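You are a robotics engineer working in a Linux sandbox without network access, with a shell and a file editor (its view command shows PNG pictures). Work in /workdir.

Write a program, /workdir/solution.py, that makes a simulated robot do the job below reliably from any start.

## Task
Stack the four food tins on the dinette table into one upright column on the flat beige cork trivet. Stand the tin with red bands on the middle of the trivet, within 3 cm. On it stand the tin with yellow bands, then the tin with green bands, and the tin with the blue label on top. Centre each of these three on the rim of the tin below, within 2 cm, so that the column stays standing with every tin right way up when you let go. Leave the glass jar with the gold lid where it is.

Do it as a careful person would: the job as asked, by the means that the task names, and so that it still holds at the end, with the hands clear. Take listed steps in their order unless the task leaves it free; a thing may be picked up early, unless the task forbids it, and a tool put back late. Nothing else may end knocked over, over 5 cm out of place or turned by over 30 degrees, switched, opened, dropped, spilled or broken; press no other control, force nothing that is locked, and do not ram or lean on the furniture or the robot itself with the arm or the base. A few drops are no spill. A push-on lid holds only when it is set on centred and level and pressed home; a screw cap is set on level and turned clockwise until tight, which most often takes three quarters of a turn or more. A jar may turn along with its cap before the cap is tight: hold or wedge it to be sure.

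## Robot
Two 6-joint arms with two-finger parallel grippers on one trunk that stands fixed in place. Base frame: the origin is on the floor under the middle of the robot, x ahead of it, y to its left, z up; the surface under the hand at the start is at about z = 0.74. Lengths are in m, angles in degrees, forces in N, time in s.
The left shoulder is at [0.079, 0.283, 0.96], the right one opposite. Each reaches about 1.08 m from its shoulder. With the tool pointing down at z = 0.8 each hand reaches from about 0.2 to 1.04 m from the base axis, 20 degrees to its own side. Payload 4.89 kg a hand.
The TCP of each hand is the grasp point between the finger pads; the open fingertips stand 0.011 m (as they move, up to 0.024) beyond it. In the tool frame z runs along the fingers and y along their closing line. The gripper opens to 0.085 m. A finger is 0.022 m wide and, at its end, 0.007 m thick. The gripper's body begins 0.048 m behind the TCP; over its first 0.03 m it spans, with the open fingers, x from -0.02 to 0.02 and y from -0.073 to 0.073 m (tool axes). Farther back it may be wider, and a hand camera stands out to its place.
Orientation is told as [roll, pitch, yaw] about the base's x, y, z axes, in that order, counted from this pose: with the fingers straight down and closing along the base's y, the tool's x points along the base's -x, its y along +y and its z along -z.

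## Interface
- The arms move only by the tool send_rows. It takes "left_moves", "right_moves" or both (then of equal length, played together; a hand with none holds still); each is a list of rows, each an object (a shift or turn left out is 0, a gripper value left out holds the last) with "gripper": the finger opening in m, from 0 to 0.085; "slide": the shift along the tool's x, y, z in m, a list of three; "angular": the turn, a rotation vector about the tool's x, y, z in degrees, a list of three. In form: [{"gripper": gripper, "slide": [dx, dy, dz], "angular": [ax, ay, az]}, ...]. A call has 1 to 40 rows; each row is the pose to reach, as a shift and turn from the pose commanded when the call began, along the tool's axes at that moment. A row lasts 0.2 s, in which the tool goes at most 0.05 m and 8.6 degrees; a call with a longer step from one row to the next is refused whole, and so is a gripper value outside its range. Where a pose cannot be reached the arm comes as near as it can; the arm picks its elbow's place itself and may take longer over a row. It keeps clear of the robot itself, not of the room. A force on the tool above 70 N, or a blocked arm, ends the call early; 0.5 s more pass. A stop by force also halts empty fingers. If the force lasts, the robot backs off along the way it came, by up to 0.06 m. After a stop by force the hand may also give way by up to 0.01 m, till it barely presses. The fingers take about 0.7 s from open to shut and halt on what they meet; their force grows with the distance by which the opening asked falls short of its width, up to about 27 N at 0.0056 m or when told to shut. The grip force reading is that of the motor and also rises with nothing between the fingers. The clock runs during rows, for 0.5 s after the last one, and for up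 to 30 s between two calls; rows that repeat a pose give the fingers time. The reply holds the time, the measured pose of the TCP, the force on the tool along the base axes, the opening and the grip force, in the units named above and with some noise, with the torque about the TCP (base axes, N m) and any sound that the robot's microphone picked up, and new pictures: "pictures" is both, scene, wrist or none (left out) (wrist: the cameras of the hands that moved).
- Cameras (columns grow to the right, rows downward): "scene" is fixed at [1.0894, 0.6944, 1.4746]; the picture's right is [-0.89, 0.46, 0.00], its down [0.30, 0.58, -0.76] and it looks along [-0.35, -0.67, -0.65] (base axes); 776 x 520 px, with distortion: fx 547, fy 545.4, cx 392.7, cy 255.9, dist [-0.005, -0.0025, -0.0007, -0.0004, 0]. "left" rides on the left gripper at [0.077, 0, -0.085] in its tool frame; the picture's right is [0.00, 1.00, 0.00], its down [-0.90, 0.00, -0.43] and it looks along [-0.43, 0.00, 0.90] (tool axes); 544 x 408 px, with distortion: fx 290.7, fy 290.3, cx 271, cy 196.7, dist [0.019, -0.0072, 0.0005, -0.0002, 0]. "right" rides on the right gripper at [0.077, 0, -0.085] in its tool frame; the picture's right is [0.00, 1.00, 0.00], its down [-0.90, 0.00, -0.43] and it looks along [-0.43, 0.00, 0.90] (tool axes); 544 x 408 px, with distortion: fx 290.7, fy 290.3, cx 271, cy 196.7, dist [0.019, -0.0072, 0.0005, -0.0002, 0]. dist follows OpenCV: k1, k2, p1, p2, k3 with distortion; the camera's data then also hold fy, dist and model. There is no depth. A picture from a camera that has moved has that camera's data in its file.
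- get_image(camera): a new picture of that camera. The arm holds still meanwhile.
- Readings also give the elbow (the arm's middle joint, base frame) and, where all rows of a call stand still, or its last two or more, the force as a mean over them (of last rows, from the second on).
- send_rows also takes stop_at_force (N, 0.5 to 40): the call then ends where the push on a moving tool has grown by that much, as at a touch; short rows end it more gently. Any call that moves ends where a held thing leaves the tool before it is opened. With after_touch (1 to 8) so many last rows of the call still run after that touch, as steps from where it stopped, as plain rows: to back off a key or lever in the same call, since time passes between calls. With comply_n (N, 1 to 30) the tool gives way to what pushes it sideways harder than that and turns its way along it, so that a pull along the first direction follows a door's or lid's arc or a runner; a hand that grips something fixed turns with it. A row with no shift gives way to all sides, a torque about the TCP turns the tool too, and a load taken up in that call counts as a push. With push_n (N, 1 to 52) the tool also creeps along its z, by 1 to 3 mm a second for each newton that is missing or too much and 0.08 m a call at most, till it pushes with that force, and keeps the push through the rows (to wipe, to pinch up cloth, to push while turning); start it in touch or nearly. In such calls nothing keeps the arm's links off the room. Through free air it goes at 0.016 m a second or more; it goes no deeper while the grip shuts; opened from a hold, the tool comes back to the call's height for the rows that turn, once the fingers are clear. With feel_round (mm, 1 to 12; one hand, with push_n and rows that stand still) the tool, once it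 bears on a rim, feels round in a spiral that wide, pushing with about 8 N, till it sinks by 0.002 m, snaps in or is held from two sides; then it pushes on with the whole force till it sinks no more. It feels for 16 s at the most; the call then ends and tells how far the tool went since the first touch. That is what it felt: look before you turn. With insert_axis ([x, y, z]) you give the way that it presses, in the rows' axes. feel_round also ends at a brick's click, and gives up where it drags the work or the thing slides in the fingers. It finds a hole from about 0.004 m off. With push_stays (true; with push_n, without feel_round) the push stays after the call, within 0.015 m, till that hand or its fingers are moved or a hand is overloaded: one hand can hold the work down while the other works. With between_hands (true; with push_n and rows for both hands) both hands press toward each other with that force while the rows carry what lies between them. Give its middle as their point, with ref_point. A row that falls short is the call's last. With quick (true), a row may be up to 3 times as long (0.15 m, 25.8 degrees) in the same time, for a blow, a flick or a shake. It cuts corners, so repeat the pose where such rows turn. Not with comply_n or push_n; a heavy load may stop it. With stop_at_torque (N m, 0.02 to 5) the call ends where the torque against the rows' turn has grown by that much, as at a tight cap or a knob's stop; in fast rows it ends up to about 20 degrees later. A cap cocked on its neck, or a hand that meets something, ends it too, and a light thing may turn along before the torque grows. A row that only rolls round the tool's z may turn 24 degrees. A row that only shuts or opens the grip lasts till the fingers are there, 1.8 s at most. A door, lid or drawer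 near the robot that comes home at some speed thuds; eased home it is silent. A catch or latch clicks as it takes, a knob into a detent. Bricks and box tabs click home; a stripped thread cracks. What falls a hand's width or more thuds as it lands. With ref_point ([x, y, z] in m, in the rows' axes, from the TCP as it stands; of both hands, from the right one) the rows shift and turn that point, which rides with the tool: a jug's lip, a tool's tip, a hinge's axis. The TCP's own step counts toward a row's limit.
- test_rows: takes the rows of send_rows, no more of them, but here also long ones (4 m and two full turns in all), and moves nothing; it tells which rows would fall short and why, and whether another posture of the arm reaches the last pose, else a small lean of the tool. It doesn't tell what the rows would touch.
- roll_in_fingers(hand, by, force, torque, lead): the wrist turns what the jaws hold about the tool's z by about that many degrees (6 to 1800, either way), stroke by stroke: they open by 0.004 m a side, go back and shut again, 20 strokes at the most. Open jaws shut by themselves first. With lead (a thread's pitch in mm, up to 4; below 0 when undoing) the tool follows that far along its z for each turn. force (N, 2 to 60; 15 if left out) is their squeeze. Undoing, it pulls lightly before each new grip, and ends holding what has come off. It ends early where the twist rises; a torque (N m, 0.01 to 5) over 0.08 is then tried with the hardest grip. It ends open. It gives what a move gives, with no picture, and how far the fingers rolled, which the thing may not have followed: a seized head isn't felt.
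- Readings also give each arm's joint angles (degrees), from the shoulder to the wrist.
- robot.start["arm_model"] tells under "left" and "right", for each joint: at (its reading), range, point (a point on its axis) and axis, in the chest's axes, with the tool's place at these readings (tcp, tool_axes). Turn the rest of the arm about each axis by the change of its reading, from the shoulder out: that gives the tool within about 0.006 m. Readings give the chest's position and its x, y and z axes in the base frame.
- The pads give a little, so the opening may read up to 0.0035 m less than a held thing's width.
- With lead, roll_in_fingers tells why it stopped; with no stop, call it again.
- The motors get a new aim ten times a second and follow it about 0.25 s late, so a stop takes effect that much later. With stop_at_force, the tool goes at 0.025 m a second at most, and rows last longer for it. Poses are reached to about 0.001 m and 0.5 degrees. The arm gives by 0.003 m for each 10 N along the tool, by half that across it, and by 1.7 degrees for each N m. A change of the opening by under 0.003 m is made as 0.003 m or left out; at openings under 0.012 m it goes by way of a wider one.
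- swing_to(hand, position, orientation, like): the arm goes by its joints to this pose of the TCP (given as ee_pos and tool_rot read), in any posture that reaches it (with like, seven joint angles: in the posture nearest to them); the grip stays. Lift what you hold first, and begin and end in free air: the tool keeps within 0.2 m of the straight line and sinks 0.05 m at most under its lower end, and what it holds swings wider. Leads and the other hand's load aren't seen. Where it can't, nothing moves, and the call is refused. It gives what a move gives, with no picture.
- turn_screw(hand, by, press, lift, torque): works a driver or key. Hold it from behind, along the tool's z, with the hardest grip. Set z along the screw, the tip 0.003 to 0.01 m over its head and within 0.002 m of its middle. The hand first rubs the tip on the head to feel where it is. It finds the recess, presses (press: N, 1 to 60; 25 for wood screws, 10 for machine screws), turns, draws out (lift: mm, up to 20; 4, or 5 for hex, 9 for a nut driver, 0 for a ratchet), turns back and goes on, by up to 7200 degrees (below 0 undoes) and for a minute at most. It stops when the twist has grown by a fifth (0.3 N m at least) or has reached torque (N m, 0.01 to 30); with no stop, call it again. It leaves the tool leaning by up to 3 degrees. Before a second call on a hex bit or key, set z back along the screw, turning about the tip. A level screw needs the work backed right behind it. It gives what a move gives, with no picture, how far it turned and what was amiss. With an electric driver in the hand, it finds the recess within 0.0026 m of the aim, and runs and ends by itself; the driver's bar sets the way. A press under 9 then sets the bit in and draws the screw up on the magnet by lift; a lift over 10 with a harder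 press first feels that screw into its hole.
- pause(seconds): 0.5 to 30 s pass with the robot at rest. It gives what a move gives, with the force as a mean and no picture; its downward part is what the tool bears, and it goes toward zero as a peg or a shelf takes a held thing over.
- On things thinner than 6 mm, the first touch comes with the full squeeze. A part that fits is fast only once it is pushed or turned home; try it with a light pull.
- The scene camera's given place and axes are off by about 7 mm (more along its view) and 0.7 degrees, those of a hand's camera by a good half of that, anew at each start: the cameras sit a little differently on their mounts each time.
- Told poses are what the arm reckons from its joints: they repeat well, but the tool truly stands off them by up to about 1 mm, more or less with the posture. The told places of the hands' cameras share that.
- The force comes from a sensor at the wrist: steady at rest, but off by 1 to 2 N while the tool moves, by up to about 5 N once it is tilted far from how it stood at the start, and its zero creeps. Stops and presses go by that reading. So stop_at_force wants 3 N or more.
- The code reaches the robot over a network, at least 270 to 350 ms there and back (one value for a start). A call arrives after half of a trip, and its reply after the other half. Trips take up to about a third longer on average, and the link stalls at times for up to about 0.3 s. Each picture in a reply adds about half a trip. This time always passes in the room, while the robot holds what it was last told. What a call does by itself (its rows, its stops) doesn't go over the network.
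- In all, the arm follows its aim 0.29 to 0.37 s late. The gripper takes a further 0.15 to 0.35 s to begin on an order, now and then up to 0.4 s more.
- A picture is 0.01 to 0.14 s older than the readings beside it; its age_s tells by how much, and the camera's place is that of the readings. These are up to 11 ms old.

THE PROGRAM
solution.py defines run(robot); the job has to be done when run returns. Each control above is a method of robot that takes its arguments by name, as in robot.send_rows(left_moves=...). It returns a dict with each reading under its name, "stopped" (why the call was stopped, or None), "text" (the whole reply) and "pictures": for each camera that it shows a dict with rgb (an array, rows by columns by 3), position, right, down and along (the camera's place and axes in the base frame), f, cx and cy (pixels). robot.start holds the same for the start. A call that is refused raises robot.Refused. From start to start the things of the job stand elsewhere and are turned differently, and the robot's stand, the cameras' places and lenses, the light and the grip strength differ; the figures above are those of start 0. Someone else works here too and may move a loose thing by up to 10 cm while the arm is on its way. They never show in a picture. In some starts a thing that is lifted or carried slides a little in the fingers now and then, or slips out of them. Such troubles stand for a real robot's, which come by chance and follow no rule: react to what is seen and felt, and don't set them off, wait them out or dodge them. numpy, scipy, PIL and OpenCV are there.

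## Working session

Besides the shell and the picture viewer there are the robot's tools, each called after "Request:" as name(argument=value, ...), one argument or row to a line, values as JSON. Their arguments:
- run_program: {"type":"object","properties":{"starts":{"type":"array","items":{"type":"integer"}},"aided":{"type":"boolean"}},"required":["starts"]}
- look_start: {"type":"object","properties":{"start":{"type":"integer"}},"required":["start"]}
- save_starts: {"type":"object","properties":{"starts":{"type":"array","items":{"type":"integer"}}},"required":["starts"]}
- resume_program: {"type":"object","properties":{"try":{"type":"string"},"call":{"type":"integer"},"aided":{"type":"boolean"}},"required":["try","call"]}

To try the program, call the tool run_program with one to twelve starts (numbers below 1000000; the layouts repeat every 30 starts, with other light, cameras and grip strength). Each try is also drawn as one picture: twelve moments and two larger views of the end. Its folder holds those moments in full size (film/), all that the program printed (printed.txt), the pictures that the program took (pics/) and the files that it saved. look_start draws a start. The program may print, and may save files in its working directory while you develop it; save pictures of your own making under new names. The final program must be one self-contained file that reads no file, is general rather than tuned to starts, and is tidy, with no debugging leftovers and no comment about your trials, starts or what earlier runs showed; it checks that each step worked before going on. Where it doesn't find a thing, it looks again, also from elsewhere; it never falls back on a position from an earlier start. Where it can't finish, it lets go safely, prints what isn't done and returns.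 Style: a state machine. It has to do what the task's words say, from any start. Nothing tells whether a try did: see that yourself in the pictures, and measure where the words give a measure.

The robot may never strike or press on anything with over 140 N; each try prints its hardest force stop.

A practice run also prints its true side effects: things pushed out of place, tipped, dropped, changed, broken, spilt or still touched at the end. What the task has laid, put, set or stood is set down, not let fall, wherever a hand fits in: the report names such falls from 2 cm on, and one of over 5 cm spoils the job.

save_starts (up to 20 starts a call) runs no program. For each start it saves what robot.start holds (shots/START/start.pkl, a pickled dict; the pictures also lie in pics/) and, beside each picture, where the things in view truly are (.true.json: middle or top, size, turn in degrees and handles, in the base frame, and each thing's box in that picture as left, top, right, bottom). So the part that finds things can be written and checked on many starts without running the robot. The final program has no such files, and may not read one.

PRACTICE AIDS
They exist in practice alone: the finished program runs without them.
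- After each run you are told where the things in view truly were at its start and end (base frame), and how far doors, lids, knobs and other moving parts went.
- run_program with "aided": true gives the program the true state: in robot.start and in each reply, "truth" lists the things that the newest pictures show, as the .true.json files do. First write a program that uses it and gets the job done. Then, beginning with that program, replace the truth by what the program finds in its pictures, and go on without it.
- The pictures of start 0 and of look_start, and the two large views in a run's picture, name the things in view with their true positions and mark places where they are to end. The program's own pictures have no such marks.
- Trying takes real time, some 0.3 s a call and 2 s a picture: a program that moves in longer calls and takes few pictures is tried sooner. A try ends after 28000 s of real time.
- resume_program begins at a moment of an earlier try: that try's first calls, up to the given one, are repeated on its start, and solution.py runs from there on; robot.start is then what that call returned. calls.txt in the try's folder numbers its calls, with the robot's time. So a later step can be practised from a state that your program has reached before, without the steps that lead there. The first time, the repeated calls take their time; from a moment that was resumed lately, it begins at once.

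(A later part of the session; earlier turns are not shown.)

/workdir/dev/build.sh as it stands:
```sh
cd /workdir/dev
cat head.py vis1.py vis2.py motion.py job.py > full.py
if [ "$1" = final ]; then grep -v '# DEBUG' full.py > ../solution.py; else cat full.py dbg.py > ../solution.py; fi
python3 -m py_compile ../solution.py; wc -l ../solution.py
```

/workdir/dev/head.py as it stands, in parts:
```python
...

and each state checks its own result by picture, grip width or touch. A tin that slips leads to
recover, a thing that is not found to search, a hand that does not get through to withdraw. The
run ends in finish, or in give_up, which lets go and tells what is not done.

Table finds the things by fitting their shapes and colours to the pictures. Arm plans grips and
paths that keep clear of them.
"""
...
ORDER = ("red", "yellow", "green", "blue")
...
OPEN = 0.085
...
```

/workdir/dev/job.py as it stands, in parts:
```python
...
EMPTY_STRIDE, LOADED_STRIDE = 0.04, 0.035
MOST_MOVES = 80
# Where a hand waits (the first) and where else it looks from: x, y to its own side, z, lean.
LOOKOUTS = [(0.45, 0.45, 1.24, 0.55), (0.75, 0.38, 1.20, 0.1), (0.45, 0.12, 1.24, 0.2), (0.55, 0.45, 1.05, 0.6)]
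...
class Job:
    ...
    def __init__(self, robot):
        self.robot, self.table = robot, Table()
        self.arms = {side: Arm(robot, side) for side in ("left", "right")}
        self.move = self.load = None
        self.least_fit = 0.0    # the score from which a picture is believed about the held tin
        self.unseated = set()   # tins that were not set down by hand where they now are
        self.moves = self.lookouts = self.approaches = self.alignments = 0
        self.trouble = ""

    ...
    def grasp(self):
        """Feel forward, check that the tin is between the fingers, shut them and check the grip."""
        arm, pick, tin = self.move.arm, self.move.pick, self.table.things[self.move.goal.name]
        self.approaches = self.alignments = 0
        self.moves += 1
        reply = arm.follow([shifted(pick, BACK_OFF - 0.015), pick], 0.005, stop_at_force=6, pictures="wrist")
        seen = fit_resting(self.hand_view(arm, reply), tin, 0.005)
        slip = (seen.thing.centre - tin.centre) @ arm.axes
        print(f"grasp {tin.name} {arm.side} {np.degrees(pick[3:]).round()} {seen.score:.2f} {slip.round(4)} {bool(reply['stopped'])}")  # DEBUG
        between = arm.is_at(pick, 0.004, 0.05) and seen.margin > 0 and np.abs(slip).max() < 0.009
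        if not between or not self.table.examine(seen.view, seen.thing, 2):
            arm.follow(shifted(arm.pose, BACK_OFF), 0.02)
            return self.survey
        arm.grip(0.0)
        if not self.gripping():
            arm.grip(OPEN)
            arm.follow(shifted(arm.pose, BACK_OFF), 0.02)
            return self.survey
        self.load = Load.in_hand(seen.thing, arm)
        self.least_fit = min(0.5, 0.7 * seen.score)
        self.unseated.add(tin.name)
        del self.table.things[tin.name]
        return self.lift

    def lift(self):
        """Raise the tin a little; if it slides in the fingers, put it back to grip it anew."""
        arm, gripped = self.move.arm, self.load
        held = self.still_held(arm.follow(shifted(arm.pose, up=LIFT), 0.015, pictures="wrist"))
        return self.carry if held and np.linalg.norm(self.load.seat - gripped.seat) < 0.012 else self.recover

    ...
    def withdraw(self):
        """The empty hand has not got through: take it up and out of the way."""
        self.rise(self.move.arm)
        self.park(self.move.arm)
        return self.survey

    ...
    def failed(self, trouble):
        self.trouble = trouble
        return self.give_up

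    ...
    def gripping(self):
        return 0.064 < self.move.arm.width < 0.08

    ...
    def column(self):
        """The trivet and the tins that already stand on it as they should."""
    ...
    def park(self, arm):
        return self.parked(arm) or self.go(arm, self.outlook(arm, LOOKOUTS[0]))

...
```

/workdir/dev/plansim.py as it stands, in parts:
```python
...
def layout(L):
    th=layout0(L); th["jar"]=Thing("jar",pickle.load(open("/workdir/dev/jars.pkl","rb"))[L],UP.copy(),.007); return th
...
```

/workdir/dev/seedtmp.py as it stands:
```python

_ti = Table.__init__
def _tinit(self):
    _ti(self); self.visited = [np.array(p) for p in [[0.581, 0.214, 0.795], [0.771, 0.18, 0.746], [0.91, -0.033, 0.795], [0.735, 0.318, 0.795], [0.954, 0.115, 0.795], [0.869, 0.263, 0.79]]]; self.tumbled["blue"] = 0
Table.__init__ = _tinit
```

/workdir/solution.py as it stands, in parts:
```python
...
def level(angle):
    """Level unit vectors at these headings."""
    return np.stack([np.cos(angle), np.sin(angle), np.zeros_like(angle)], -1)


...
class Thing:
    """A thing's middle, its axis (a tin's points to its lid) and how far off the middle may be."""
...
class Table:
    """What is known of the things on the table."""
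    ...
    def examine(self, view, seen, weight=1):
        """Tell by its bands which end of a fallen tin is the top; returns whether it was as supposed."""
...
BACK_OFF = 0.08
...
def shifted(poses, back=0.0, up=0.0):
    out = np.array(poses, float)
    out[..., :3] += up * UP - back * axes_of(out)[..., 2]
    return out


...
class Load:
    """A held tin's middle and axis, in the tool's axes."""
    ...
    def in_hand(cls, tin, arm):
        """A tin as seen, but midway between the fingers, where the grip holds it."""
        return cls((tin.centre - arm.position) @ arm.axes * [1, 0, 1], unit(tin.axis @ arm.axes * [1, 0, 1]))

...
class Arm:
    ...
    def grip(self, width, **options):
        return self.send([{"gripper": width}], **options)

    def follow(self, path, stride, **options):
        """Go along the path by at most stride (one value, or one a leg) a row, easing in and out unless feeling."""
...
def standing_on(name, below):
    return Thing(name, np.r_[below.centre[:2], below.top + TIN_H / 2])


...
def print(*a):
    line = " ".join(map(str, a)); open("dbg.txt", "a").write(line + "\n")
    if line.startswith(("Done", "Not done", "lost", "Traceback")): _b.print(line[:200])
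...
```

```bash
cd /workdir/runs/019_start149; ls | head -20; wc -l dbg.txt; cut -c1-260 dbg.txt | head -150
```

```text
calls.txt
dbg.txt
film
film.png
obs001.pkl
obs002.pkl
obs003.pkl
obs004.pkl
obs005.pkl
obs006.pkl
obs007.pkl
obs008.pkl
obs009.pkl
obs010.pkl
obs011.pkl
obs012.pkl
obs013.pkl
obs014.pkl
obs015.pkl
obs016.pkl
244 dbg.txt
  obs1 re=781,166,795~11/11 ye=785,163,905~12/12 gr=791,157,1015~15/15 bl=1022,153,776[0.78 0.63 0.  ]~9/9 ja=875,258,790~11/11 TRIVET? {'blue': 0.2}
[begin 23.4s] 
[choose 0.0s] 
[search 0.0s] 
  obs2 re=781,166,795~11/12 ye=785,163,905~12/13 gr=791,157,1015~15/15 bl=1022,153,776[0.78 0.63 0.  ]~9/16 ja=875,258,790~11/11 TRIVET? {'blue': 0.4}
[choose 0.0s] 
[search 0.0s] 
  obs3 re=781,166,795~11/12 ye=785,163,905~12/13 gr=791,157,1015~15/15 bl=1022,153,776[0.78 0.63 0.  ]~9/15 ja=875,258,790~11/11 TRIVET? {'blue': 0.6}
[choose 0.0s] 
[search 0.3s] 
  obs4 re=772,169,795~8/8 ye=770,168,905~7/7 gr=773,164,1015~7/7 bl=1021,148,776[0.78 0.62 0.  ]~8/8 ja=871,258,790~6/6 tr=767,179,746~9/9 {'blue': 0.8}
[choose 0.5s] green right [39. 30.  0.] -> gr=870,40,795~0
[approach 0.6s] 
  obs5 re=772,169,795~8/13 ye=774,183,905~5/5 gr=781,193,1015~5/5 bl=1023,153,776[0.79 0.61 0.  ]~8/8 ja=871,258,790~6/11 tr=767,179,746~9/12 {'blue': 1.1}
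[choose 0.5s] green right [39. 30.  0.] -> gr=870,40,795~0
[approach 0.3s] 
  obs6 re=772,169,795~8/14 ye=774,183,905~5/5 gr=780,190,1015~4/4 bl=1022,152,776[0.79 0.61 0.  ]~8/8 ja=871,258,790~6/11 tr=767,179,746~9/12 {'blue': 1.3}
[choose 0.6s] green right [39. 30.  0.] -> gr=870,40,795~0
grasp green right [39. 30.  0.] 0.26 [ 0.0056 -0.0055 -0.0033] False
  obs7 re=772,169,795~8/14 ye=774,183,905~5/5 gr=780,190,1015~4/5 bl=1022,152,776[0.79 0.61 0.  ]~8/8 ja=871,258,790~6/11 tr=767,179,746~9/12 {'blue': 1.5}
[choose 0.6s] green right [39. 30.  0.] -> gr=870,40,795~0
grasp green right [39. 30.  0.] 0.25 [ 0.0058 -0.0043 -0.0033] False
  obs8 re=772,169,795~8/14 ye=774,183,905~5/5 gr=780,190,1015~4/5 bl=1022,152,776[0.79 0.61 0.  ]~8/8 ja=871,258,790~6/11 tr=767,179,746~9/12 {'blue': 1.7}
[choose 0.6s] green right [39. 30.  0.] -> gr=870,40,795~0
grasp green right [39. 30.  0.] 0.25 [ 0.0054 -0.0039 -0.0031] False
  obs9 re=772,169,795~8/14 ye=774,183,905~5/5 gr=780,188,1015~4/4 bl=1022,152,776[0.79 0.61 0.  ]~8/8 ja=871,258,790~6/11 tr=767,179,746~9/12 {'blue': 1.9}
[choose 0.6s] green right [39. 30.  0.] -> gr=870,40,795~0
grasp green right [39. 30.  0.] 0.25 [ 0.0047  0.0001 -0.0027] False
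  obs10 re=772,169,795~8/14 ye=774,183,905~5/5 gr=780,188,1015~4/5 bl=1022,152,776[0.79 0.61 0.  ]~8/8 ja=871,258,790~6/11 tr=767,179,746~9/12 {'blue': 2.0}
[choose 0.5s] green right [39. 30.  0.] -> gr=870,40,795~0
grasp green right [39. 30.  0.] 0.26 [ 0.0048  0.0008 -0.0028] False
  obs11 re=772,169,795~8/14 ye=774,183,905~5/5 gr=780,188,1015~4/5 bl=1022,152,776[0.79 0.61 0.  ]~8/8 ja=871,258,790~6/11 tr=767,179,746~9/12 {'blue': 2.0}
[choose 0.5s] green right [39. 30.  0.] -> gr=870,40,795~0
grasp green right [39. 30.  0.] 0.26 [ 0.0051  0.     -0.003 ] False
  obs12 re=772,169,795~8/14 ye=774,183,905~5/5 gr=780,188,1015~4/5 bl=1022,152,776[0.79 0.61 0.  ]~8/8 ja=871,258,790~6/11 tr=767,179,746~9/12 {'blue': 2.0}
[choose 0.6s] green right [39. 30.  0.] -> gr=870,40,795~0
grasp green right [39. 30.  0.] 0.26 [ 0.0048  0.0009 -0.0028] False
  obs13 re=772,169,795~8/14 ye=774,183,905~5/5 gr=780,188,1015~4/5 bl=1022,152,776[0.79 0.61 0.  ]~8/8 ja=871,258,790~6/11 tr=767,179,746~9/12 {'blue': 2.0}
[choose 0.5s] green right [39. 30.  0.] -> gr=870,40,795~0
grasp green right [39. 30.  0.] 0.25 [ 0.0049  0.0008 -0.0029] False
  obs14 re=772,169,795~8/14 ye=774,183,905~5/5 gr=780,188,1015~4/5 bl=1022,152,776[0.79 0.61 0.  ]~8/8 ja=871,258,790~6/11 tr=767,179,746~9/12 {'blue': 2.0}
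[choose 0.5s] green right [39. 30.  0.] -> gr=870,40,795~0
grasp green right [39. 30.  0.] 0.25 [ 0.0048  0.     -0.0028] False
  obs15 re=772,169,795~8/14 ye=774,183,905~5/5 gr=780,188,1015~4/5 bl=1022,152,776[0.79 0.61 0.  ]~8/8 ja=871,258,790~6/11 tr=767,179,746~9/12 {'blue': 2.0}
[choose 0.6s] green right [39. 30.  0.] -> gr=870,40,795~0
grasp green right [39. 30.  0.] 0.24 [ 0.0044  0.0001 -0.0025] False
  obs16 re=772,169,795~8/14 ye=774,183,905~5/5 gr=780,188,1015~4/5 bl=1022,152,776[0.79 0.61 0.  ]~8/8 ja=871,258,790~6/11 tr=767,179,746~9/12 {'blue': 2.0}
[choose 0.6s] green right [39. 30.  0.] -> gr=870,40,795~0
grasp green right [39. 30.  0.] 0.26 [ 0.0048  0.0014 -0.0028] False
  obs17 re=772,169,795~8/14 ye=774,183,905~5/5 gr=780,188,1015~4/5 bl=1022,152,776[0.79 0.61 0.  ]~8/8 ja=871,258,790~6/11 tr=767,179,746~9/12 {'blue': 2.0}
[choose 0.5s] green right [39. 30.  0.] -> gr=870,40,795~0
grasp green right [39. 30.  0.] 0.26 [ 0.0047  0.0009 -0.0028] False
  obs18 re=772,169,795~8/14 ye=774,183,905~5/5 gr=780,188,1015~4/5 bl=1022,152,776[0.79 0.61 0.  ]~8/8 ja=871,258,790~6/11 tr=767,179,746~9/12 {'blue': 2.0}
[choose 0.6s] green right [39. 30.  0.] -> gr=870,40,795~0
grasp green right [39. 30.  0.] 0.26 [ 0.0047  0.0001 -0.0027] False
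  obs19 re=772,169,795~8/14 ye=774,183,905~5/5 gr=780,188,1015~4/5 bl=1022,152,776[0.79 0.61 0.  ]~8/8 ja=871,258,790~6/11 tr=767,179,746~9/12 {'blue': 2.0}
[choose 0.6s] green right [39. 30.  0.] -> gr=870,40,795~0
grasp green right [39. 30.  0.] 0.27 [ 0.0046 -0.0009 -0.0026] False
  obs20 re=772,169,795~8/14 ye=774,183,905~5/5 gr=780,188,1015~4/5 bl=1022,152,776[0.79 0.61 0.  ]~8/8 ja=871,258,790~6/11 tr=767,179,746~9/12 {'blue': 2.0}
[choose 0.7s] green right [39. 30.  0.] -> gr=870,40,795~0
grasp green right [39. 30.  0.] 0.26 [ 0.0049  0.     -0.0029] False
  obs21 re=772,169,795~8/14 ye=774,183,905~5/5 gr=780,188,1015~4/5 bl=1022,152,776[0.79 0.61 0.  ]~8/8 ja=871,258,790~6/11 tr=767,179,746~9/12 {'blue': 2.0}
[choose 0.7s] green right [39. 30.  0.] -> gr=870,40,795~0
grasp green right [39. 30.  0.] 0.26 [ 0.0045  0.0009 -0.0026] False
  obs22 re=772,169,795~8/14 ye=774,183,905~5/5 gr=780,188,1015~4/5 bl=1022,152,776[0.79 0.61 0.  ]~8/8 ja=871,258,790~6/11 tr=767,179,746~9/12 {'blue': 2.0}
[choose 0.6s] green right [39. 30.  0.] -> gr=870,40,795~0
grasp green right [39. 30.  0.] 0.26 [ 0.0046 -0.0007 -0.0026] False
  obs23 re=772,169,795~8/14 ye=774,183,905~5/5 gr=780,188,1015~4/5 bl=1022,152,776[0.79 0.61 0.  ]~8/8 ja=871,258,790~6/11 tr=767,179,746~9/12 {'blue': 2.0}
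[choose 0.6s] green right [39. 30.  0.] -> gr=870,40,795~0
grasp green right [39. 30.  0.] 0.24 [ 0.0046 -0.0025 -0.0026] False
  obs24 re=772,169,795~8/14 ye=774,183,905~5/5 gr=780,188,1015~4/5 bl=1022,152,776[0.79 0.61 0.  ]~8/8 ja=871,258,790~6/11 tr=767,179,746~9/12 {'blue': 2.0}
[choose 0.7s] green right [39. 30.  0.] -> gr=870,40,795~0
grasp green right [39. 30.  0.] 0.26 [ 0.0042  0.0009 -0.0025] False
  obs25 re=772,169,795~8/14 ye=774,183,905~5/5 gr=780,188,1015~4/5 bl=1022,152,776[0.79 0.61 0.  ]~8/8 ja=871,258,790~6/11 tr=767,179,746~9/12 {'blue': 2.0}
[choose 0.7s] green right [39. 30.  0.] -> gr=870,40,795~0
grasp green right [39. 30.  0.] 0.26 [ 0.0044  0.0007 -0.0025] False
  obs26 re=772,169,795~8/14 ye=774,183,905~5/5 gr=780,188,1015~4/5 bl=1022,152,776[0.79 0.61 0.  ]~8/8 ja=871,258,790~6/11 tr=767,179,746~9/12 {'blue': 2.0}
[choose 0.7s] green right [39. 30.  0.] -> gr=870,40,795~0
grasp green right [39. 30.  0.] 0.27 [ 0.0043 -0.001  -0.0024] False
  obs27 re=772,169,795~8/14 ye=774,183,905~5/5 gr=780,188,1015~4/5 bl=1022,152,776[0.79 0.61 0.  ]~8/8 ja=871,258,790~6/11 tr=767,179,746~9/12 {'blue': 2.0}
[choose 0.6s] green right [39. 30.  0.] -> gr=870,40,795~0
grasp green right [39. 30.  0.] 0.26 [ 0.0041  0.0008 -0.0024] False
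  obs28 re=772,169,795~8/14 ye=774,183,905~5/5 gr=780,188,1015~4/5 bl=1022,152,776[0.79 0.61 0.  ]~8/8 ja=871,258,790~6/11 tr=767,179,746~9/12 {'blue': 2.0}
[choose 0.6s] green right [39. 30.  0.] -> gr=870,40,795~0
grasp green right [39. 30.  0.] 0.26 [ 0.0045  0.0008 -0.0026] False
  obs29 re=772,169,795~8/14 ye=774,183,905~5/5 gr=780,188,1015~4/5 bl=1022,152,776[0.79 0.61 0.  ]~8/8 ja=871,258,790~6/11 tr=767,179,746~9/12 {'blue': 2.0}
[choose 0.7s] green right [39. 30.  0.] -> gr=870,40,795~0
grasp green right [39. 30.  0.] 0.25 [ 0.0045  0.0008 -0.0026] False
  obs30 re=772,169,795~8/14 ye=774,183,905~5/5 gr=780,188,1015~4/5 bl=1022,152,776[0.79 0.61 0.  ]~8/8 ja=871,258,790~6/11 tr=767,179,746~9/12 {'blue': 2.0}
[choose 0.7s] green right [39. 30.  0.] -> gr=870,40,795~0
grasp green right [39. 30.  0.] 0.25 [ 0.0043 -0.0004 -0.0025] False
  obs31 re=772,169,795~8/14 ye=774,183,905~5/5 gr=780,188,1015~4/5 bl=1022,152,776[0.79 0.61 0.  ]~8/8 ja=871,258,790~6/11 tr=767,179,746~9/12 {'blue': 2.0}
[choose 0.7s] green right [39. 30.  0.] -> gr=870,40,795~0
grasp green right [39. 30.  0.] 0.25 [ 0.0044  0.0008 -0.0025] False
  obs32 re=772,169,795~8/14 ye=774,183,905~5/5 gr=780,188,1015~4/5 bl=1022,152,776[0.79 0.61 0.  ]~8/8 ja=871,258,790~6/11 tr=767,179,746~9/12 {'blue': 2.0}
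[choose 0.6s] green right [39. 30.  0.] -> gr=870,40,795~0
grasp green right [39. 30.  0.] 0.26 [ 0.0043  0.0007 -0.0025] False
  obs33 re=772,169,795~8/14 ye=774,183,905~5/5 gr=780,188,1015~4/5 bl=1022,152,776[0.79 0.61 0.  ]~8/8 ja=871,258,790~6/11 tr=767,179,746~9/12 {'blue': 2.0}
[choose 0.6s] green right [39. 30.  0.] -> gr=870,40,795~0
grasp green right [39. 30.  0.] 0.26 [ 0.0042  0.0009 -0.0024] False
  obs34 re=772,169,795~8/14 ye=774,183,905~5/5 gr=780,188,1015~4/5 bl=1022,152,776[0.79 0.61 0.  ]~8/8 ja=871,258,790~6/11 tr=767,179,746~9/12 {'blue': 2.0}
[choose 0.7s] green right [39. 30.  0.] -> gr=870,40,795~0
grasp green right [39. 30.  0.] 0.25 [ 0.004   0.0002 -0.0023] False
  obs35 re=772,169,795~8/14 ye=774,183,905~5/5 gr=780,188,1015~4/5 bl=1022,152,776[0.79 0.61 0.  ]~8/8 ja=871,258,790~6/11 tr=767,179,746~9/12 {'blue': 2.0}
[choose 0.7s] green right [39. 30.  0.] -> gr=870,40,795~0
grasp green right [39. 30.  0.] 0.26 [ 0.0041  0.0007 -0.0024] False
  obs36 re=772,169,795~8/14 ye=774,183,905~5/5 gr=780,188,1015~4/5 bl=1022,152,776[0.79 0.61 0.  ]~8/8 ja=871,258,790~6/11 tr=767,179,746~9/12 {'blue': 2.0}
[choose 0.6s] green right [39. 30.  0.] -> gr=870,40,795~0
grasp green right [39. 30.  0.] 0.26 [ 0.004   0.0008 -0.0023] False
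  obs37 re=772,169,795~8/14 ye=774,183,905~5/5 gr=780,188,1015~4/5 bl=1022,152,776[0.79 0.61 0.  ]~8/8 ja=871,258,790~6/11 tr=767,179,746~9/12 {'blue': 2.0}
[choose 0.6s] green right [39. 30.  0.] -> gr=870,40,795~0
grasp green right [39. 30.  0.] 0.25 [ 0.0043  0.0005 -0.0025] False
  obs38 re=772,169,795~8/14 ye=774,183,905~5/5 gr=780,188,1015~4/5 bl=1022,152,776[0.79 0.61 0.  ]~8/8 ja=871,258,790~6/11 tr=767,179,746~9/12 {'blue': 2.0}
[choose 0.6s] green right [39. 30.  0.] -> gr=870,40,795~0
grasp green right [39. 30.  0.] 0.26 [ 0.0044  0.0009 -0.0025] False
  obs39 re=772,169,795~8/14 ye=774,183,905~5/5 gr=780,188,1015~4/5 bl=1022,152,776[0.79 0.61 0.  ]~8/8 ja=871,258,790~6/11 tr=767,179,746~9/12 {'blue': 2.0}
[choose 0.6s] green right [39. 30.  0.] -> gr=870,40,795~0
grasp green right [39. 30.  0.] 0.26 [ 0.0042 -0.0004 -0.0024] False
  obs40 re=772,169,795~8/14 ye=774,183,905~5/5 gr=780,188,1015~4/5 bl=1022,152,776[0.79 0.61 0.  ]~8/8 ja=871,258,790~6/11 tr=767,179,746~9/12 {'blue': 2.0}
[choose 0.6s] green right [39. 30.  0.] -> gr=870,40,795~0
grasp green right [39. 30.  0.] 0.25 [ 0.0041 -0.0003 -0.0024] False
  obs41 re=772,169,795~8/14 ye=774,183,905~5/5 gr=780,188,1015~4/5 bl=1022,152,776[0.79 0.61 0.  ]~8/8 ja=871,258,790~6/11 tr=767,179,746~9/12 {'blue': 2.0}
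[choose 0.6s] green right [39. 30.  0.] -> gr=870,40,795~0
grasp green right [39. 30.  0.] 0.25 [ 0.0039 -0.0005 -0.0023] False
  obs42 re=772,169,795~8/14 ye=774,183,905~5/5 gr=780,188,1015~4/5 bl=1022,152,776[0.79 0.61 0.  ]~8/8 ja=871,258,790~6/11 tr=767,179,746~9/12 {'blue': 2.0}
[choose 0.6s] green right [39. 30.  0.] -> gr=870,40,795~0
grasp green right [39. 30.  0.] 0.25 [ 0.0042  0.0007 -0.0024] False
  obs43 re=772,169,795~8/14 ye=774,183,905~5/5 gr=780,188,1015~4/5 bl=1022,152,776[0.79 0.61 0.  ]~8/8 ja=871,258,790~6/11 tr=767,179,746~9/12 {'blue': 2.0}
[choose 0.6s] green right [39. 30.  0.] -> gr=870,40,795~0
grasp green right [39. 30.  0.] 0.25 [ 0.004   0.0009 -0.0023] False
  obs44 re=772,169,795~8/14 ye=774,183,905~5/5 gr=780,188,1015~4/5 bl=1022,152,776[0.79 0.61 0.  ]~8/8 ja=871,258,790~6/11 tr=767,179,746~9/12 {'blue': 2.0}
[choose 0.6s] green right [39. 30.  0.] -> gr=870,40,795~0
grasp green right [39. 30.  0.] 0.27 [ 0.0043  0.0006 -0.0025] False
  obs45 re=772,169,795~8/14 ye=774,183,905~5/5 gr=780,188,1015~4/5 bl=1022,152,776[0.79 0.61 0.  ]~8/8 ja=871,258,790~6/11 tr=767,179,746~9/12 {'blue': 2.0}
[choose 0.6s] green right [39. 30.  0.] -> gr=870,40,795~0
grasp green right [39. 30.  0.] 0.25 [ 0.004   0.0006 -0.0023] False
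  obs46 re=772,169,795~8/14 ye=774,183,905~5/5 gr=780,188,1015~4/5 bl=1022,152,776[0.79 0.61 0.  ]~8/8 ja=871,258,790~6/11 tr=767,179,746~9/12 {'blue': 2.0}
[choose 0.7s] green right [39. 30.  0.] -> gr=870,40,795~0
grasp green right [39. 30.  0.] 0.25 [ 0.004   0.0005 -0.0023] False
  obs47 re=772,169,795~8/14 ye=774,183,905~5/5 gr=780,188,1015~4/5 bl=1022,152,776[0.79 0.61 0.  ]~8/8 ja=871,258,790~6/11 tr=767,179,746~9/12 {'blue': 2.0}
[choose 0.7s] green right [39. 30.  0.] -> gr=870,40,795~0
grasp green right [39. 30.  0.] 0.25 [ 0.0041  0.0006 -0.0023] False
  obs48 re=772,169,795~8/14 ye=774,183,905~5/5 gr=780,188,1015~4/5 bl=1022,152,776[0.79 0.61 0.  ]~8/8 ja=871,258,790~6/11 tr=767,179,746~9/12 {'blue': 2.0}
[choose 0.7s] green right [39. 30.  0.] -> gr=870,40,795~0
grasp green right [39. 30.  0.] 0.25 [ 0.0038  0.0007 -0.0022] False
  obs49 re=772,169,795~8/14 ye=774,183,905~5/5 gr=780,188,1015~4/5 bl=1022,152,776[0.79 0.61 0.  ]~8/8 ja=871,258,790~6/11 tr=767,179,746~9/12 {'blue': 2.0}
[choose 0.6s] green right [39. 30.  0.] -> gr=870,40,795~0
grasp green right [39. 30.  0.] 0.25 [ 0.0042  0.0007 -0.0024] False
  obs50 re=772,169,795~8/14 ye=774,183,905~5/5 gr=780,188,1015~4/5 bl=1022,152,776[0.79 0.61 0.  ]~8/8 ja=871,258,790~6/11 tr=767,179,746~9/12 {'blue': 2.0}
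[choose 0.7s] green right [39. 30.  0.] -> gr=870,40,795~0
```

View /workdir/runs/019_start149/film.png

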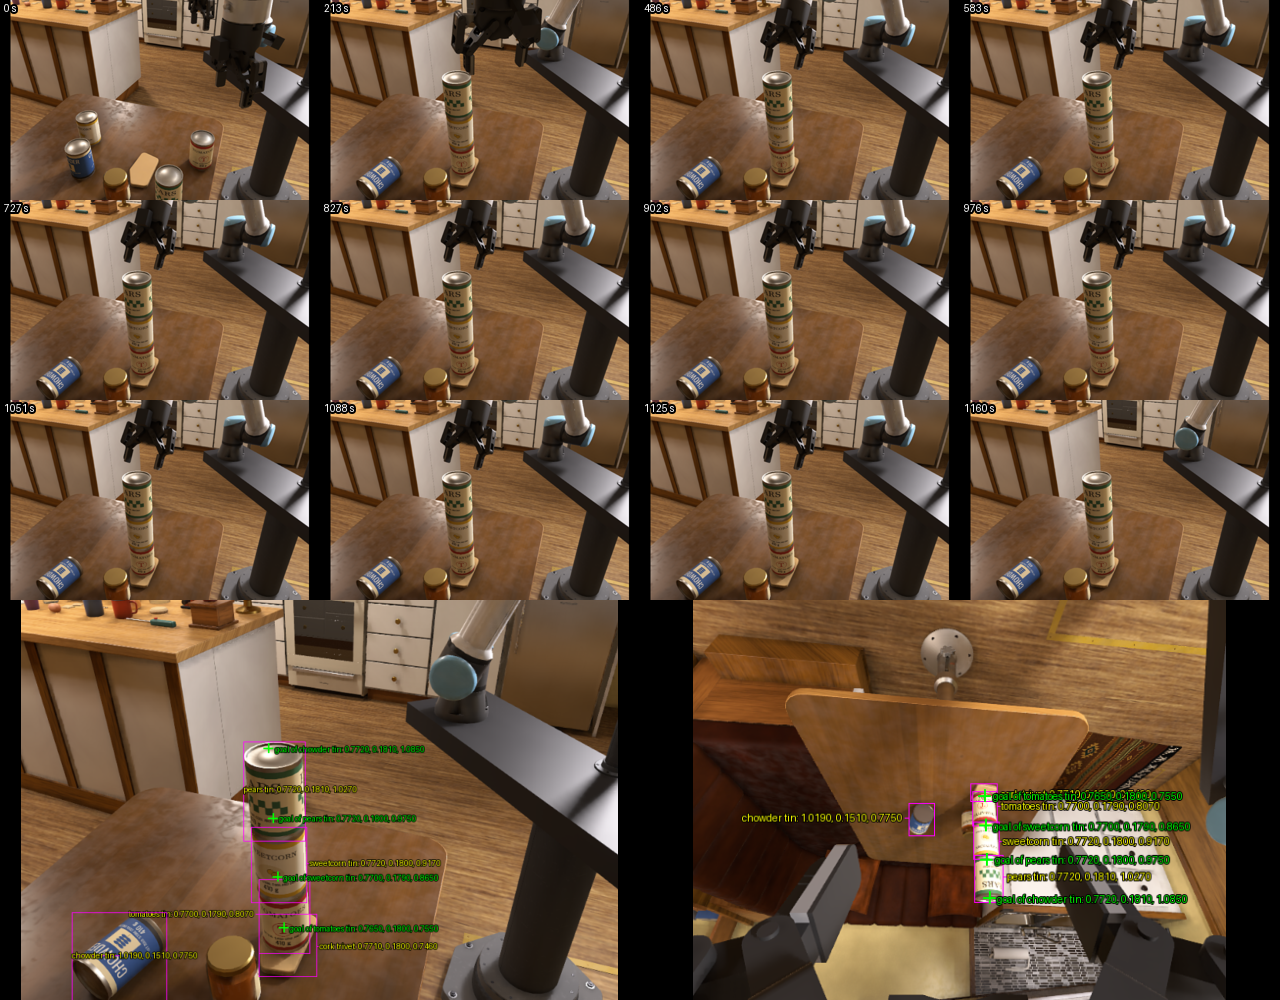

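```bash
cd /workdir/dev; python3 - <<'E'
s=open('job.py').read()
s=s.replace('''        if not between or not self.table.examine(seen.view, seen.thing, 2):
            arm.follow(shifted(arm.pose, BACK_OFF), 0.02)
            return self.survey
        arm.grip(0.0)
        if not self.gripping():
            arm.grip(OPEN)
            arm.follow(shifted(arm.pose, BACK_OFF), 0.02)
            return self.survey
        self.load = Load.in_hand(seen.thing, arm)
''','''        if not between or not self.table.examine(seen.view, seen.thing, 2):
            return self.back_off
        arm.grip(0.0)
        if not self.gripping():
            arm.grip(OPEN)
            return self.back_off
        self.misses = 0
        self.load = Load.in_hand(seen.thing, arm)
''')
s=s.replace('''    def lift(self):
''','''    def back_off(self):
        """The grip has not come about: draw back; if that keeps happening, find the loose tins anew from afar."""
        arm = self.move.arm
        arm.follow(shifted(arm.pose, BACK_OFF), 0.02)
        self.misses += 1
        if self.misses >= MOST_MISSES:
            return self.failed(f"could not grip the {self.move.goal.name} tin")
        if self.misses % 3 == 0 and self.park(arm):
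            for name in ORDER[len(self.column()) - 1:]:
                del self.table.things[name]
        return self.survey

    def lift(self):
''')
s=s.replace("MOST_MOVES = 80\n","MOST_MOVES, MOST_MISSES = 80, 12\n")
s=s.replace("self.moves = self.lookouts = self.approaches = self.alignments = 0","self.moves = self.misses = self.lookouts = self.approaches = self.alignments = 0")
open('job.py','w').write(s)
h=open('head.py').read()
old=h[h.index("and each state checks its own result"):h.index("Table finds the things")]
new='''and each state checks its own result by picture, grip width or touch. A tin that slips leads to
recover, a grip that fails to back_off, a thing that is not found to search, a hand that does not
get through to withdraw. The run ends in finish, or in give_up, which lets go and tells what is
not done.

'''
open('head.py','w').write(h.replace(old,new))
E
sh build.sh; cat seedtmp.py >> ../solution.py; grep -n "def give_up" -A10 job.py; grep -h "^grasp" ../runs/01[3567]_start*/dbg.txt | awk '{print $NF}' | sort | uniq -c
python3 - <<'E'
import glob
from collections import Counter
C=Counter()
for f in sorted(glob.glob('/workdir/runs/01[3567]_start*/dbg.txt')):
    run=0
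    for l in open(f):
        if l.startswith('grasp'): run+=1
        elif l.startswith('[lift'): C[run]+=1; run=0
print('grasps per lift',C)
E
```

```text
1377 ../solution.py
230:    def give_up(self):
231-        """Tell what is not done, set down what is held and take the hands clear."""
232-        left = ORDER[max(len(self.column()) - 1, 0):]
233-        print(f"Not done: {self.trouble}. Not known to be on the column: {', '.join(left)}.")
234-        for arm in self.arms.values():
235-            if arm.width < OPEN - 0.004:
236-                self.let_go(arm)
237-            self.park(arm)
238-        return None
239-
240-    def failed(self, trouble):
    241 False
grasps per lift Counter({1: 241})
```

Request:
resume_program(
  try="018_start149",
  call=57,
)

```text
start 149: the program ran to its end; ended at 287 s after 43 calls; force stops 0; side effects: chowder tin1 tipped; picture: runs/020_start149/film.png
truly, at the start (base frame, m): tomatoes tin middle [0.581, 0.214, 0.795], turned -104.0 degrees; cork trivet middle [0.771, 0.18, 0.746], turned 54.0 degrees; sweetcorn tin middle [0.91, -0.033, 0.795], turned 38.0 degrees; pears tin middle [0.735, 0.318, 0.795], turned -146.0 degrees; chowder tin middle [0.954, 0.115, 0.795], turned -158.0 degrees; marmalade jar middle [0.87, 0.262, 0.79], turned -45.0 degrees
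truly, at the end (base frame, m): tomatoes tin middle [0.769, 0.178, 0.807], turned -111.0 degrees; cork trivet middle [0.771, 0.18, 0.746], turned 54.0 degrees; sweetcorn tin middle [0.77, 0.178, 0.917], turned 51.0 degrees; pears tin middle [0.771, 0.179, 1.027], turned -157.0 degrees; chowder tin middle [1.019, 0.151, 0.775], turned 128.0 degrees
Not done: could not find: trivet. Not known to be on the column: red, yellow, green, blue.
```

```bash
cd /workdir/runs/020_start149; cut -c1-220 dbg.txt | head -60
```

```text
  obs1 re=780,166,795~11/11 ye=784,163,905~12/12 gr=791,157,1015~15/15 bl=1022,153,776[0.78 0.63 0.  ]~9/9 ja=875,258,790~11/11 TRIVET? {'blue': 0.2}
[begin 24.9s] 
[choose 0.0s] 
[search 0.0s] 
  obs2 re=780,166,795~11/12 ye=784,163,905~12/13 gr=791,157,1015~15/15 bl=1022,153,776[0.78 0.63 0.  ]~9/15 ja=875,258,790~11/11 TRIVET? {'blue': 0.4}
[choose 0.0s] 
[search 0.0s] 
  obs3 re=780,166,795~11/12 ye=784,163,905~12/13 gr=791,157,1015~15/15 bl=1022,153,776[0.78 0.63 0.  ]~9/15 ja=875,258,790~11/11 TRIVET? {'blue': 0.6}
[choose 0.0s] 
[search 0.3s] 
  obs4 re=772,169,795~8/8 ye=770,167,905~7/7 gr=774,164,1015~7/7 bl=1021,148,776[0.78 0.62 0.  ]~8/8 ja=870,258,790~6/6 TRIVET? {'blue': 0.8}
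[choose 0.0s] 
[search 0.6s] 
  obs5 re=772,169,795~8/12 ye=770,167,905~7/13 gr=774,164,1015~7/15 bl=1021,148,776[0.78 0.62 0.  ]~8/15 ja=870,258,790~6/11 TRIVET? {'blue': 1.1}
[choose 0.0s] 
[search 0.6s] 
  obs6 re=772,169,795~8/11 ye=770,167,905~7/10 gr=774,164,1015~7/15 bl=1021,148,776[0.78 0.62 0.  ]~8/22 ja=870,258,790~6/10 TRIVET? {'blue': 1.3}
[choose 0.0s] 
[search 0.6s] 
  obs7 re=772,169,795~8/12 ye=770,167,905~7/13 gr=796,188,1015~14/14 bl=1021,148,776[0.78 0.62 0.  ]~8/15 ja=870,258,790~6/11 TRIVET? {'blue': 1.5}
[choose 0.0s] 
[search 0.6s] 
  obs8 re=772,169,795~8/13 ye=770,167,905~7/18 gr=796,188,1015~14/26 bl=1021,148,776[0.78 0.62 0.  ]~8/21 ja=870,258,790~6/11 TRIVET? {'blue': 1.7}
[choose 0.0s] 
[search 0.7s] 
  obs9 re=772,169,795~8/13 ye=770,167,905~7/13 gr=796,188,1015~14/15 bl=1021,148,776[0.78 0.62 0.  ]~8/15 ja=870,258,790~6/11 TRIVET? {'blue': 1.9}
[choose 0.0s] 
[search 0.0s] 
Not done: could not find: trivet. Not known to be on the column: red, yellow, green, blue.
```

```bash
cd /workdir/dev; cat ob.py replay.py seed.py; ls ../runs | tr '\n' ' ' | cut -c1-1800; echo; head -30 ../runs/017_start127/dbg.txt | cut -c1-200
```

```text
from replay import *
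run=sys.argv[1]; ims=[]
for n in sys.argv[2:]:
    T,views,o=obs(run,int(n))
    for v in views:
        im=v.rgb[:,:,::-1].astype(np.uint8).copy()
        if im.shape[1]!=544: im=cv2.resize(im,(608,408),interpolation=cv2.INTER_AREA)[:,32:576].copy()
        cv2.putText(im,n,(5,20),0,0.6,(0,255,0),2); ims.append(im)
cv2.imwrite('a.png',mont(ims,3,1.0))
import sys,pickle,os
os.environ['OMP_NUM_THREADS']='1'
exec(open('/workdir/dev/full.py').read())
from mont import mont
def obs(run,n):
    o=pickle.load(open(f'/workdir/runs/{run}/obs{n:03d}.pkl','rb'))
    views=[]
    for s in o['views']:
        s[0]['rgb']=cv2.imdecode(s[0]['rgb'],1); views.append(View(*s))
    T=Table(); T.things={k:Thing(k,*v) for k,v in o['things'].items()}; T.tumbled=o['tumbled']; T.visited=o['visited']
    return T,views,o
def show(t): return f"{t.name[:2]}={','.join(map(str,(t.centre*1e3).round().astype(int)))}{'' if t.upright else t.axis.round(2)}~{t.doubt*1e3:.0f}"
def crop(v,things,size=260,text=''):
    th=things[0]; px=v.project(th.centre)[0]; r=.11*v.focal[0]/v.distance(th.centre); k=size/(2*r)
    M=np.array([[k,0,size/2-k*px[0]],[0,k,size/2-k*px[1]]])
    im=cv2.warpAffine(v.rgb[:,:,::-1].astype(np.uint8),M,(size,size),flags=cv2.INTER_CUBIC)
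    for th,col in zip(things,[(0,255,0),(255,0,255)]):
        for a,b,kind,w in marks(v,th.name,th.centre[None],th.axis[None],0.0,7):
            if np.max(w)>0 and kind=='edge':
                for p,s in zip(v.project(a[0])[0],v.probe(a[0])[2]): cv2.circle(im,tuple(np.round(M@np.r_[p,1]).astype(int).tolist()),1,col if s else (0,0,255),-1)
    cv2.putText(im,text,(2,12),0,.4,(255,255,255),1); return im
if __name__=='__main__':
    run,n,name=sys.argv[1],int(sys.argv[2]),sys.argv[3]
    T,views,o=obs(run,n); th=T.things[name]; ims=[]
    for v in views:
        v.veil([x.hull() for x in T.others(name) if x.name!='trivet'])
        s=sight(v,th)
        print(v.position.round(2), s and (show(s.thing),round(s.score,2),round(s.lead,2),round(s.told,2),round(s.weight,2)))
        ims.append(crop(v,[th]+([s.thing] if s else []),text=f'{s.score:.2f}' if s else 'none'))
    print(T.weigh(th,views)[0])
    cv2.imwrite('a.png',np.hstack(ims))
import sys,pickle
o=pickle.load(open(f'/workdir/runs/{sys.argv[1]}/obs{int(sys.argv[2]):03d}.pkl','rb'))
S={k:(v[0].tolist(),v[1].tolist(),float(v[2])) for k,v in o['things'].items()}
open('/workdir/solution.py','a').write(f'''
_ji = Job.__init__
def _seeded(self, robot):
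    _ji(self, robot)
    self.table.things = {{k: Thing(k, np.array(v[0]), np.array(v[1]), v[2]) for k, v in {S!r}.items()}}
    self.table.visited = [np.array(v) for v in {[v.tolist() for v in o['visited']]!r}]
    self.table.tumbled = { {k:float(v) for k,v in o['tumbled'].items()}!r}
Job.__init__ = _seeded
''')
003_start5 004_start5 005_start6 006_start10 006_start13 006_start15 006_start22 006_start23 006_start26 006_start33 006_start39 006_start7 006_start8 007_start41 007_start42 008_start42 008_start43 008_start44 008_start45 008_start46 008_start47 008_start48 008_start60 009_start60 010_start60 011_start61 011_start62 011_start63 011_start64 011_start65 011_start66 011_start67 011_start68 011_start69 011_start70 011_start79 011_start80 012_start63 012_start79 012_start81 012_start82 012_start83 012_start84 012_start85 012_start86 012_start87 012_start88 012_start89 012_start90 013_start100 013_start101 013_start102 013_start91 013_start92 013_start93 013_start94 013_start95 013_start96 013_start97 013_start98 013_start99 014_start95 015_start103 015_start104 015_start105 015_start106 015_start107 015_start108 015_start109 015_start110 015_start111 015_start112 015_start113 015_start114 016_start115 016_start116 016_start117 016_start118 016_start119 016_start120 016_start121 016_start122 016_start123 016_start124 016_start125 016_start126 017_start127 017_start128 017_start129 017_start130 017_start131 017_start132 017_start133 017_start134 017_start135 017_start136 017_start137 017_start138 018_start139 018_start140 018_start141 018_start142 018_start143 018_start144 018_start145 018_start146 018_start147 018_start148 018_start149 018_start150 019_start149 020_start149 

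  obs1 re=625,-104,795~6/6 ye=936,-270,795~9/9 gr=723,164,795~7/7 bl=926,-59,795~15/15 ja=863,98,790~9/9 tr=537,35,746~6/6 
[begin 22.2s] 
[choose 0.0s] red left [-43.  20.   0.] -> trivet
[approach 0.3s] 
  obs2 re=627,-101,795~4/4 ye=936,-270,795~9/12 gr=723,164,795~7/18 bl=926,-59,795~15/15 ja=863,98,790~9/16 tr=537,35,746~6/11 
[choose 0.1s] red left [-43.  20.   0.] -> trivet
grasp red left [-43.  20.   0.] 0.90 [ 0.0002 -0.0002 -0.0001] False
   held 0.89 [ 0.3 -0.  -0.4] 0.2 w 0.0731 t 49.3
[lift 0.6s] 
   held 0.88 [ 0.1 -0.  -0.5] 0.3 w 0.0731 t 53.2
  obs3 tr=538,35,746~5/5 
[carry 1.4s] 
   held 0.86 [ 0.1 -0.  -0.3] 0.6 w 0.0731 t 59.2
lower red dz 0.0000 gap -0.0001 off 0.0006 tilt 0.1 True
  obs4 re=539,35,807~4/4 ye=936,-270,795~9/12 gr=723,164,795~7/10 bl=926,-59,795~15/15 ja=863,98,790~9/16 tr=538,35,746~5/5 
[choose 0.1s] yellow right [10. 20.  0.] -> red
[approach 0.8s] 
  obs5 re=539,35,807~4/10 ye=875,-250,795~3/3 gr=723,164,795~7/10 bl=933,-51,795~12/12 ja=863,98,790~9/13 tr=538,35,746~5/12 
[choose 0.1s] yellow right [10. 20.  0.] -> red
[approach 0.4s] 
  obs6 re=539,35,807~4/10 ye=874,-250,795~4/4 gr=723,164,795~7/10 bl=931,-53,795~10/10 ja=863,98,790~9/13 tr=538,35,746~5/12 
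[choose 0.1s] yellow right [10. 20.  0.] -> red
grasp yellow right [10. 20.  0.] 0.85 [-0.0002  0.0005  0.0001] False
   held 0.84 [ 0.1 -0.  -0. ] 0.7 w 0.0704 t 95.9
[lift 0.5s] 
   held 0.75 [1.3 0.  3.3] 0.3 w 0.0704 t 101.3
  obs7 re=538,31,807~4/4 tr=538,35,746~5/12 
[carry 1.6s] 
   held 0.77 [1.3 0.  3.3] 0.3 w 0.0704 t 107.2
lower yellow dz 0.0037 gap 0.0036 off 0.0002 tilt 0.1 True
```

```bash
cd /workdir/dev; python3 - <<'E' > seedtmp.py
from plansim import *
v=[t.centre.round(3).tolist() for t in layout(29).values()]
print(f'''
_ti = Table.__init__
def _tinit(self):
    _ti(self); self.visited = [np.array(p) for p in {v}]; self.tumbled["blue"] = 0
    b = self.things["trivet"] = Thing("trivet", np.array([.771, .18, .746]), level(np.radians(np.array(54.))), .007)
    for n in ORDER[:3]: b = self.things[n] = standing_on(n, b); b.doubt = .007
Table.__init__ = _tinit
''')
E
sh build.sh; cat seedtmp.py >> ../solution.py
```

```text
1377 ../solution.py
```

Request:
resume_program(
  try="018_start149",
  call=57,
)

```text
start 149: the program ran to its end; ended at 998 s after 286 calls; force stops 0; side effects: none; picture: runs/021_start149/film.png
truly, at the start (base frame, m): tomatoes tin middle [0.581, 0.214, 0.795], turned -104.0 degrees; cork trivet middle [0.771, 0.18, 0.746], turned 54.0 degrees; sweetcorn tin middle [0.91, -0.033, 0.795], turned 38.0 degrees; pears tin middle [0.735, 0.318, 0.795], turned -146.0 degrees; chowder tin middle [0.954, 0.115, 0.795], turned -158.0 degrees; marmalade jar middle [0.87, 0.262, 0.79], turned -45.0 degrees
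truly, at the end (base frame, m): tomatoes tin middle [0.782, 0.194, 0.807], turned 140.0 degrees; cork trivet middle [0.784, 0.194, 0.746], turned 55.0 degrees; sweetcorn tin middle [0.783, 0.194, 0.917], turned -19.0 degrees; pears tin middle [0.782, 0.194, 1.027], turned -150.0 degrees; chowder tin middle [0.782, 0.193, 1.137], turned 3.0 degrees
lost 0.023 stopped in row 7 (right hand): the held thing left the tool; the commanded pose is now the measured one
lost 0.0 stopped in row 6 (left hand): the held thing left the tool; the commanded pose is now the measured one
lost 0.0265 stopped in row 5 (left hand): the held thing left the tool; the commanded pose is now the measured one
lost 0.0554 stopped in row 14 (right hand): the held thing left the tool; the commanded pose is now the measured one
Done: the four tins stand in one column on the trivet. Off centre: red 0 mm, yellow 0 mm, green 1 mm, blue 1 mm.
```

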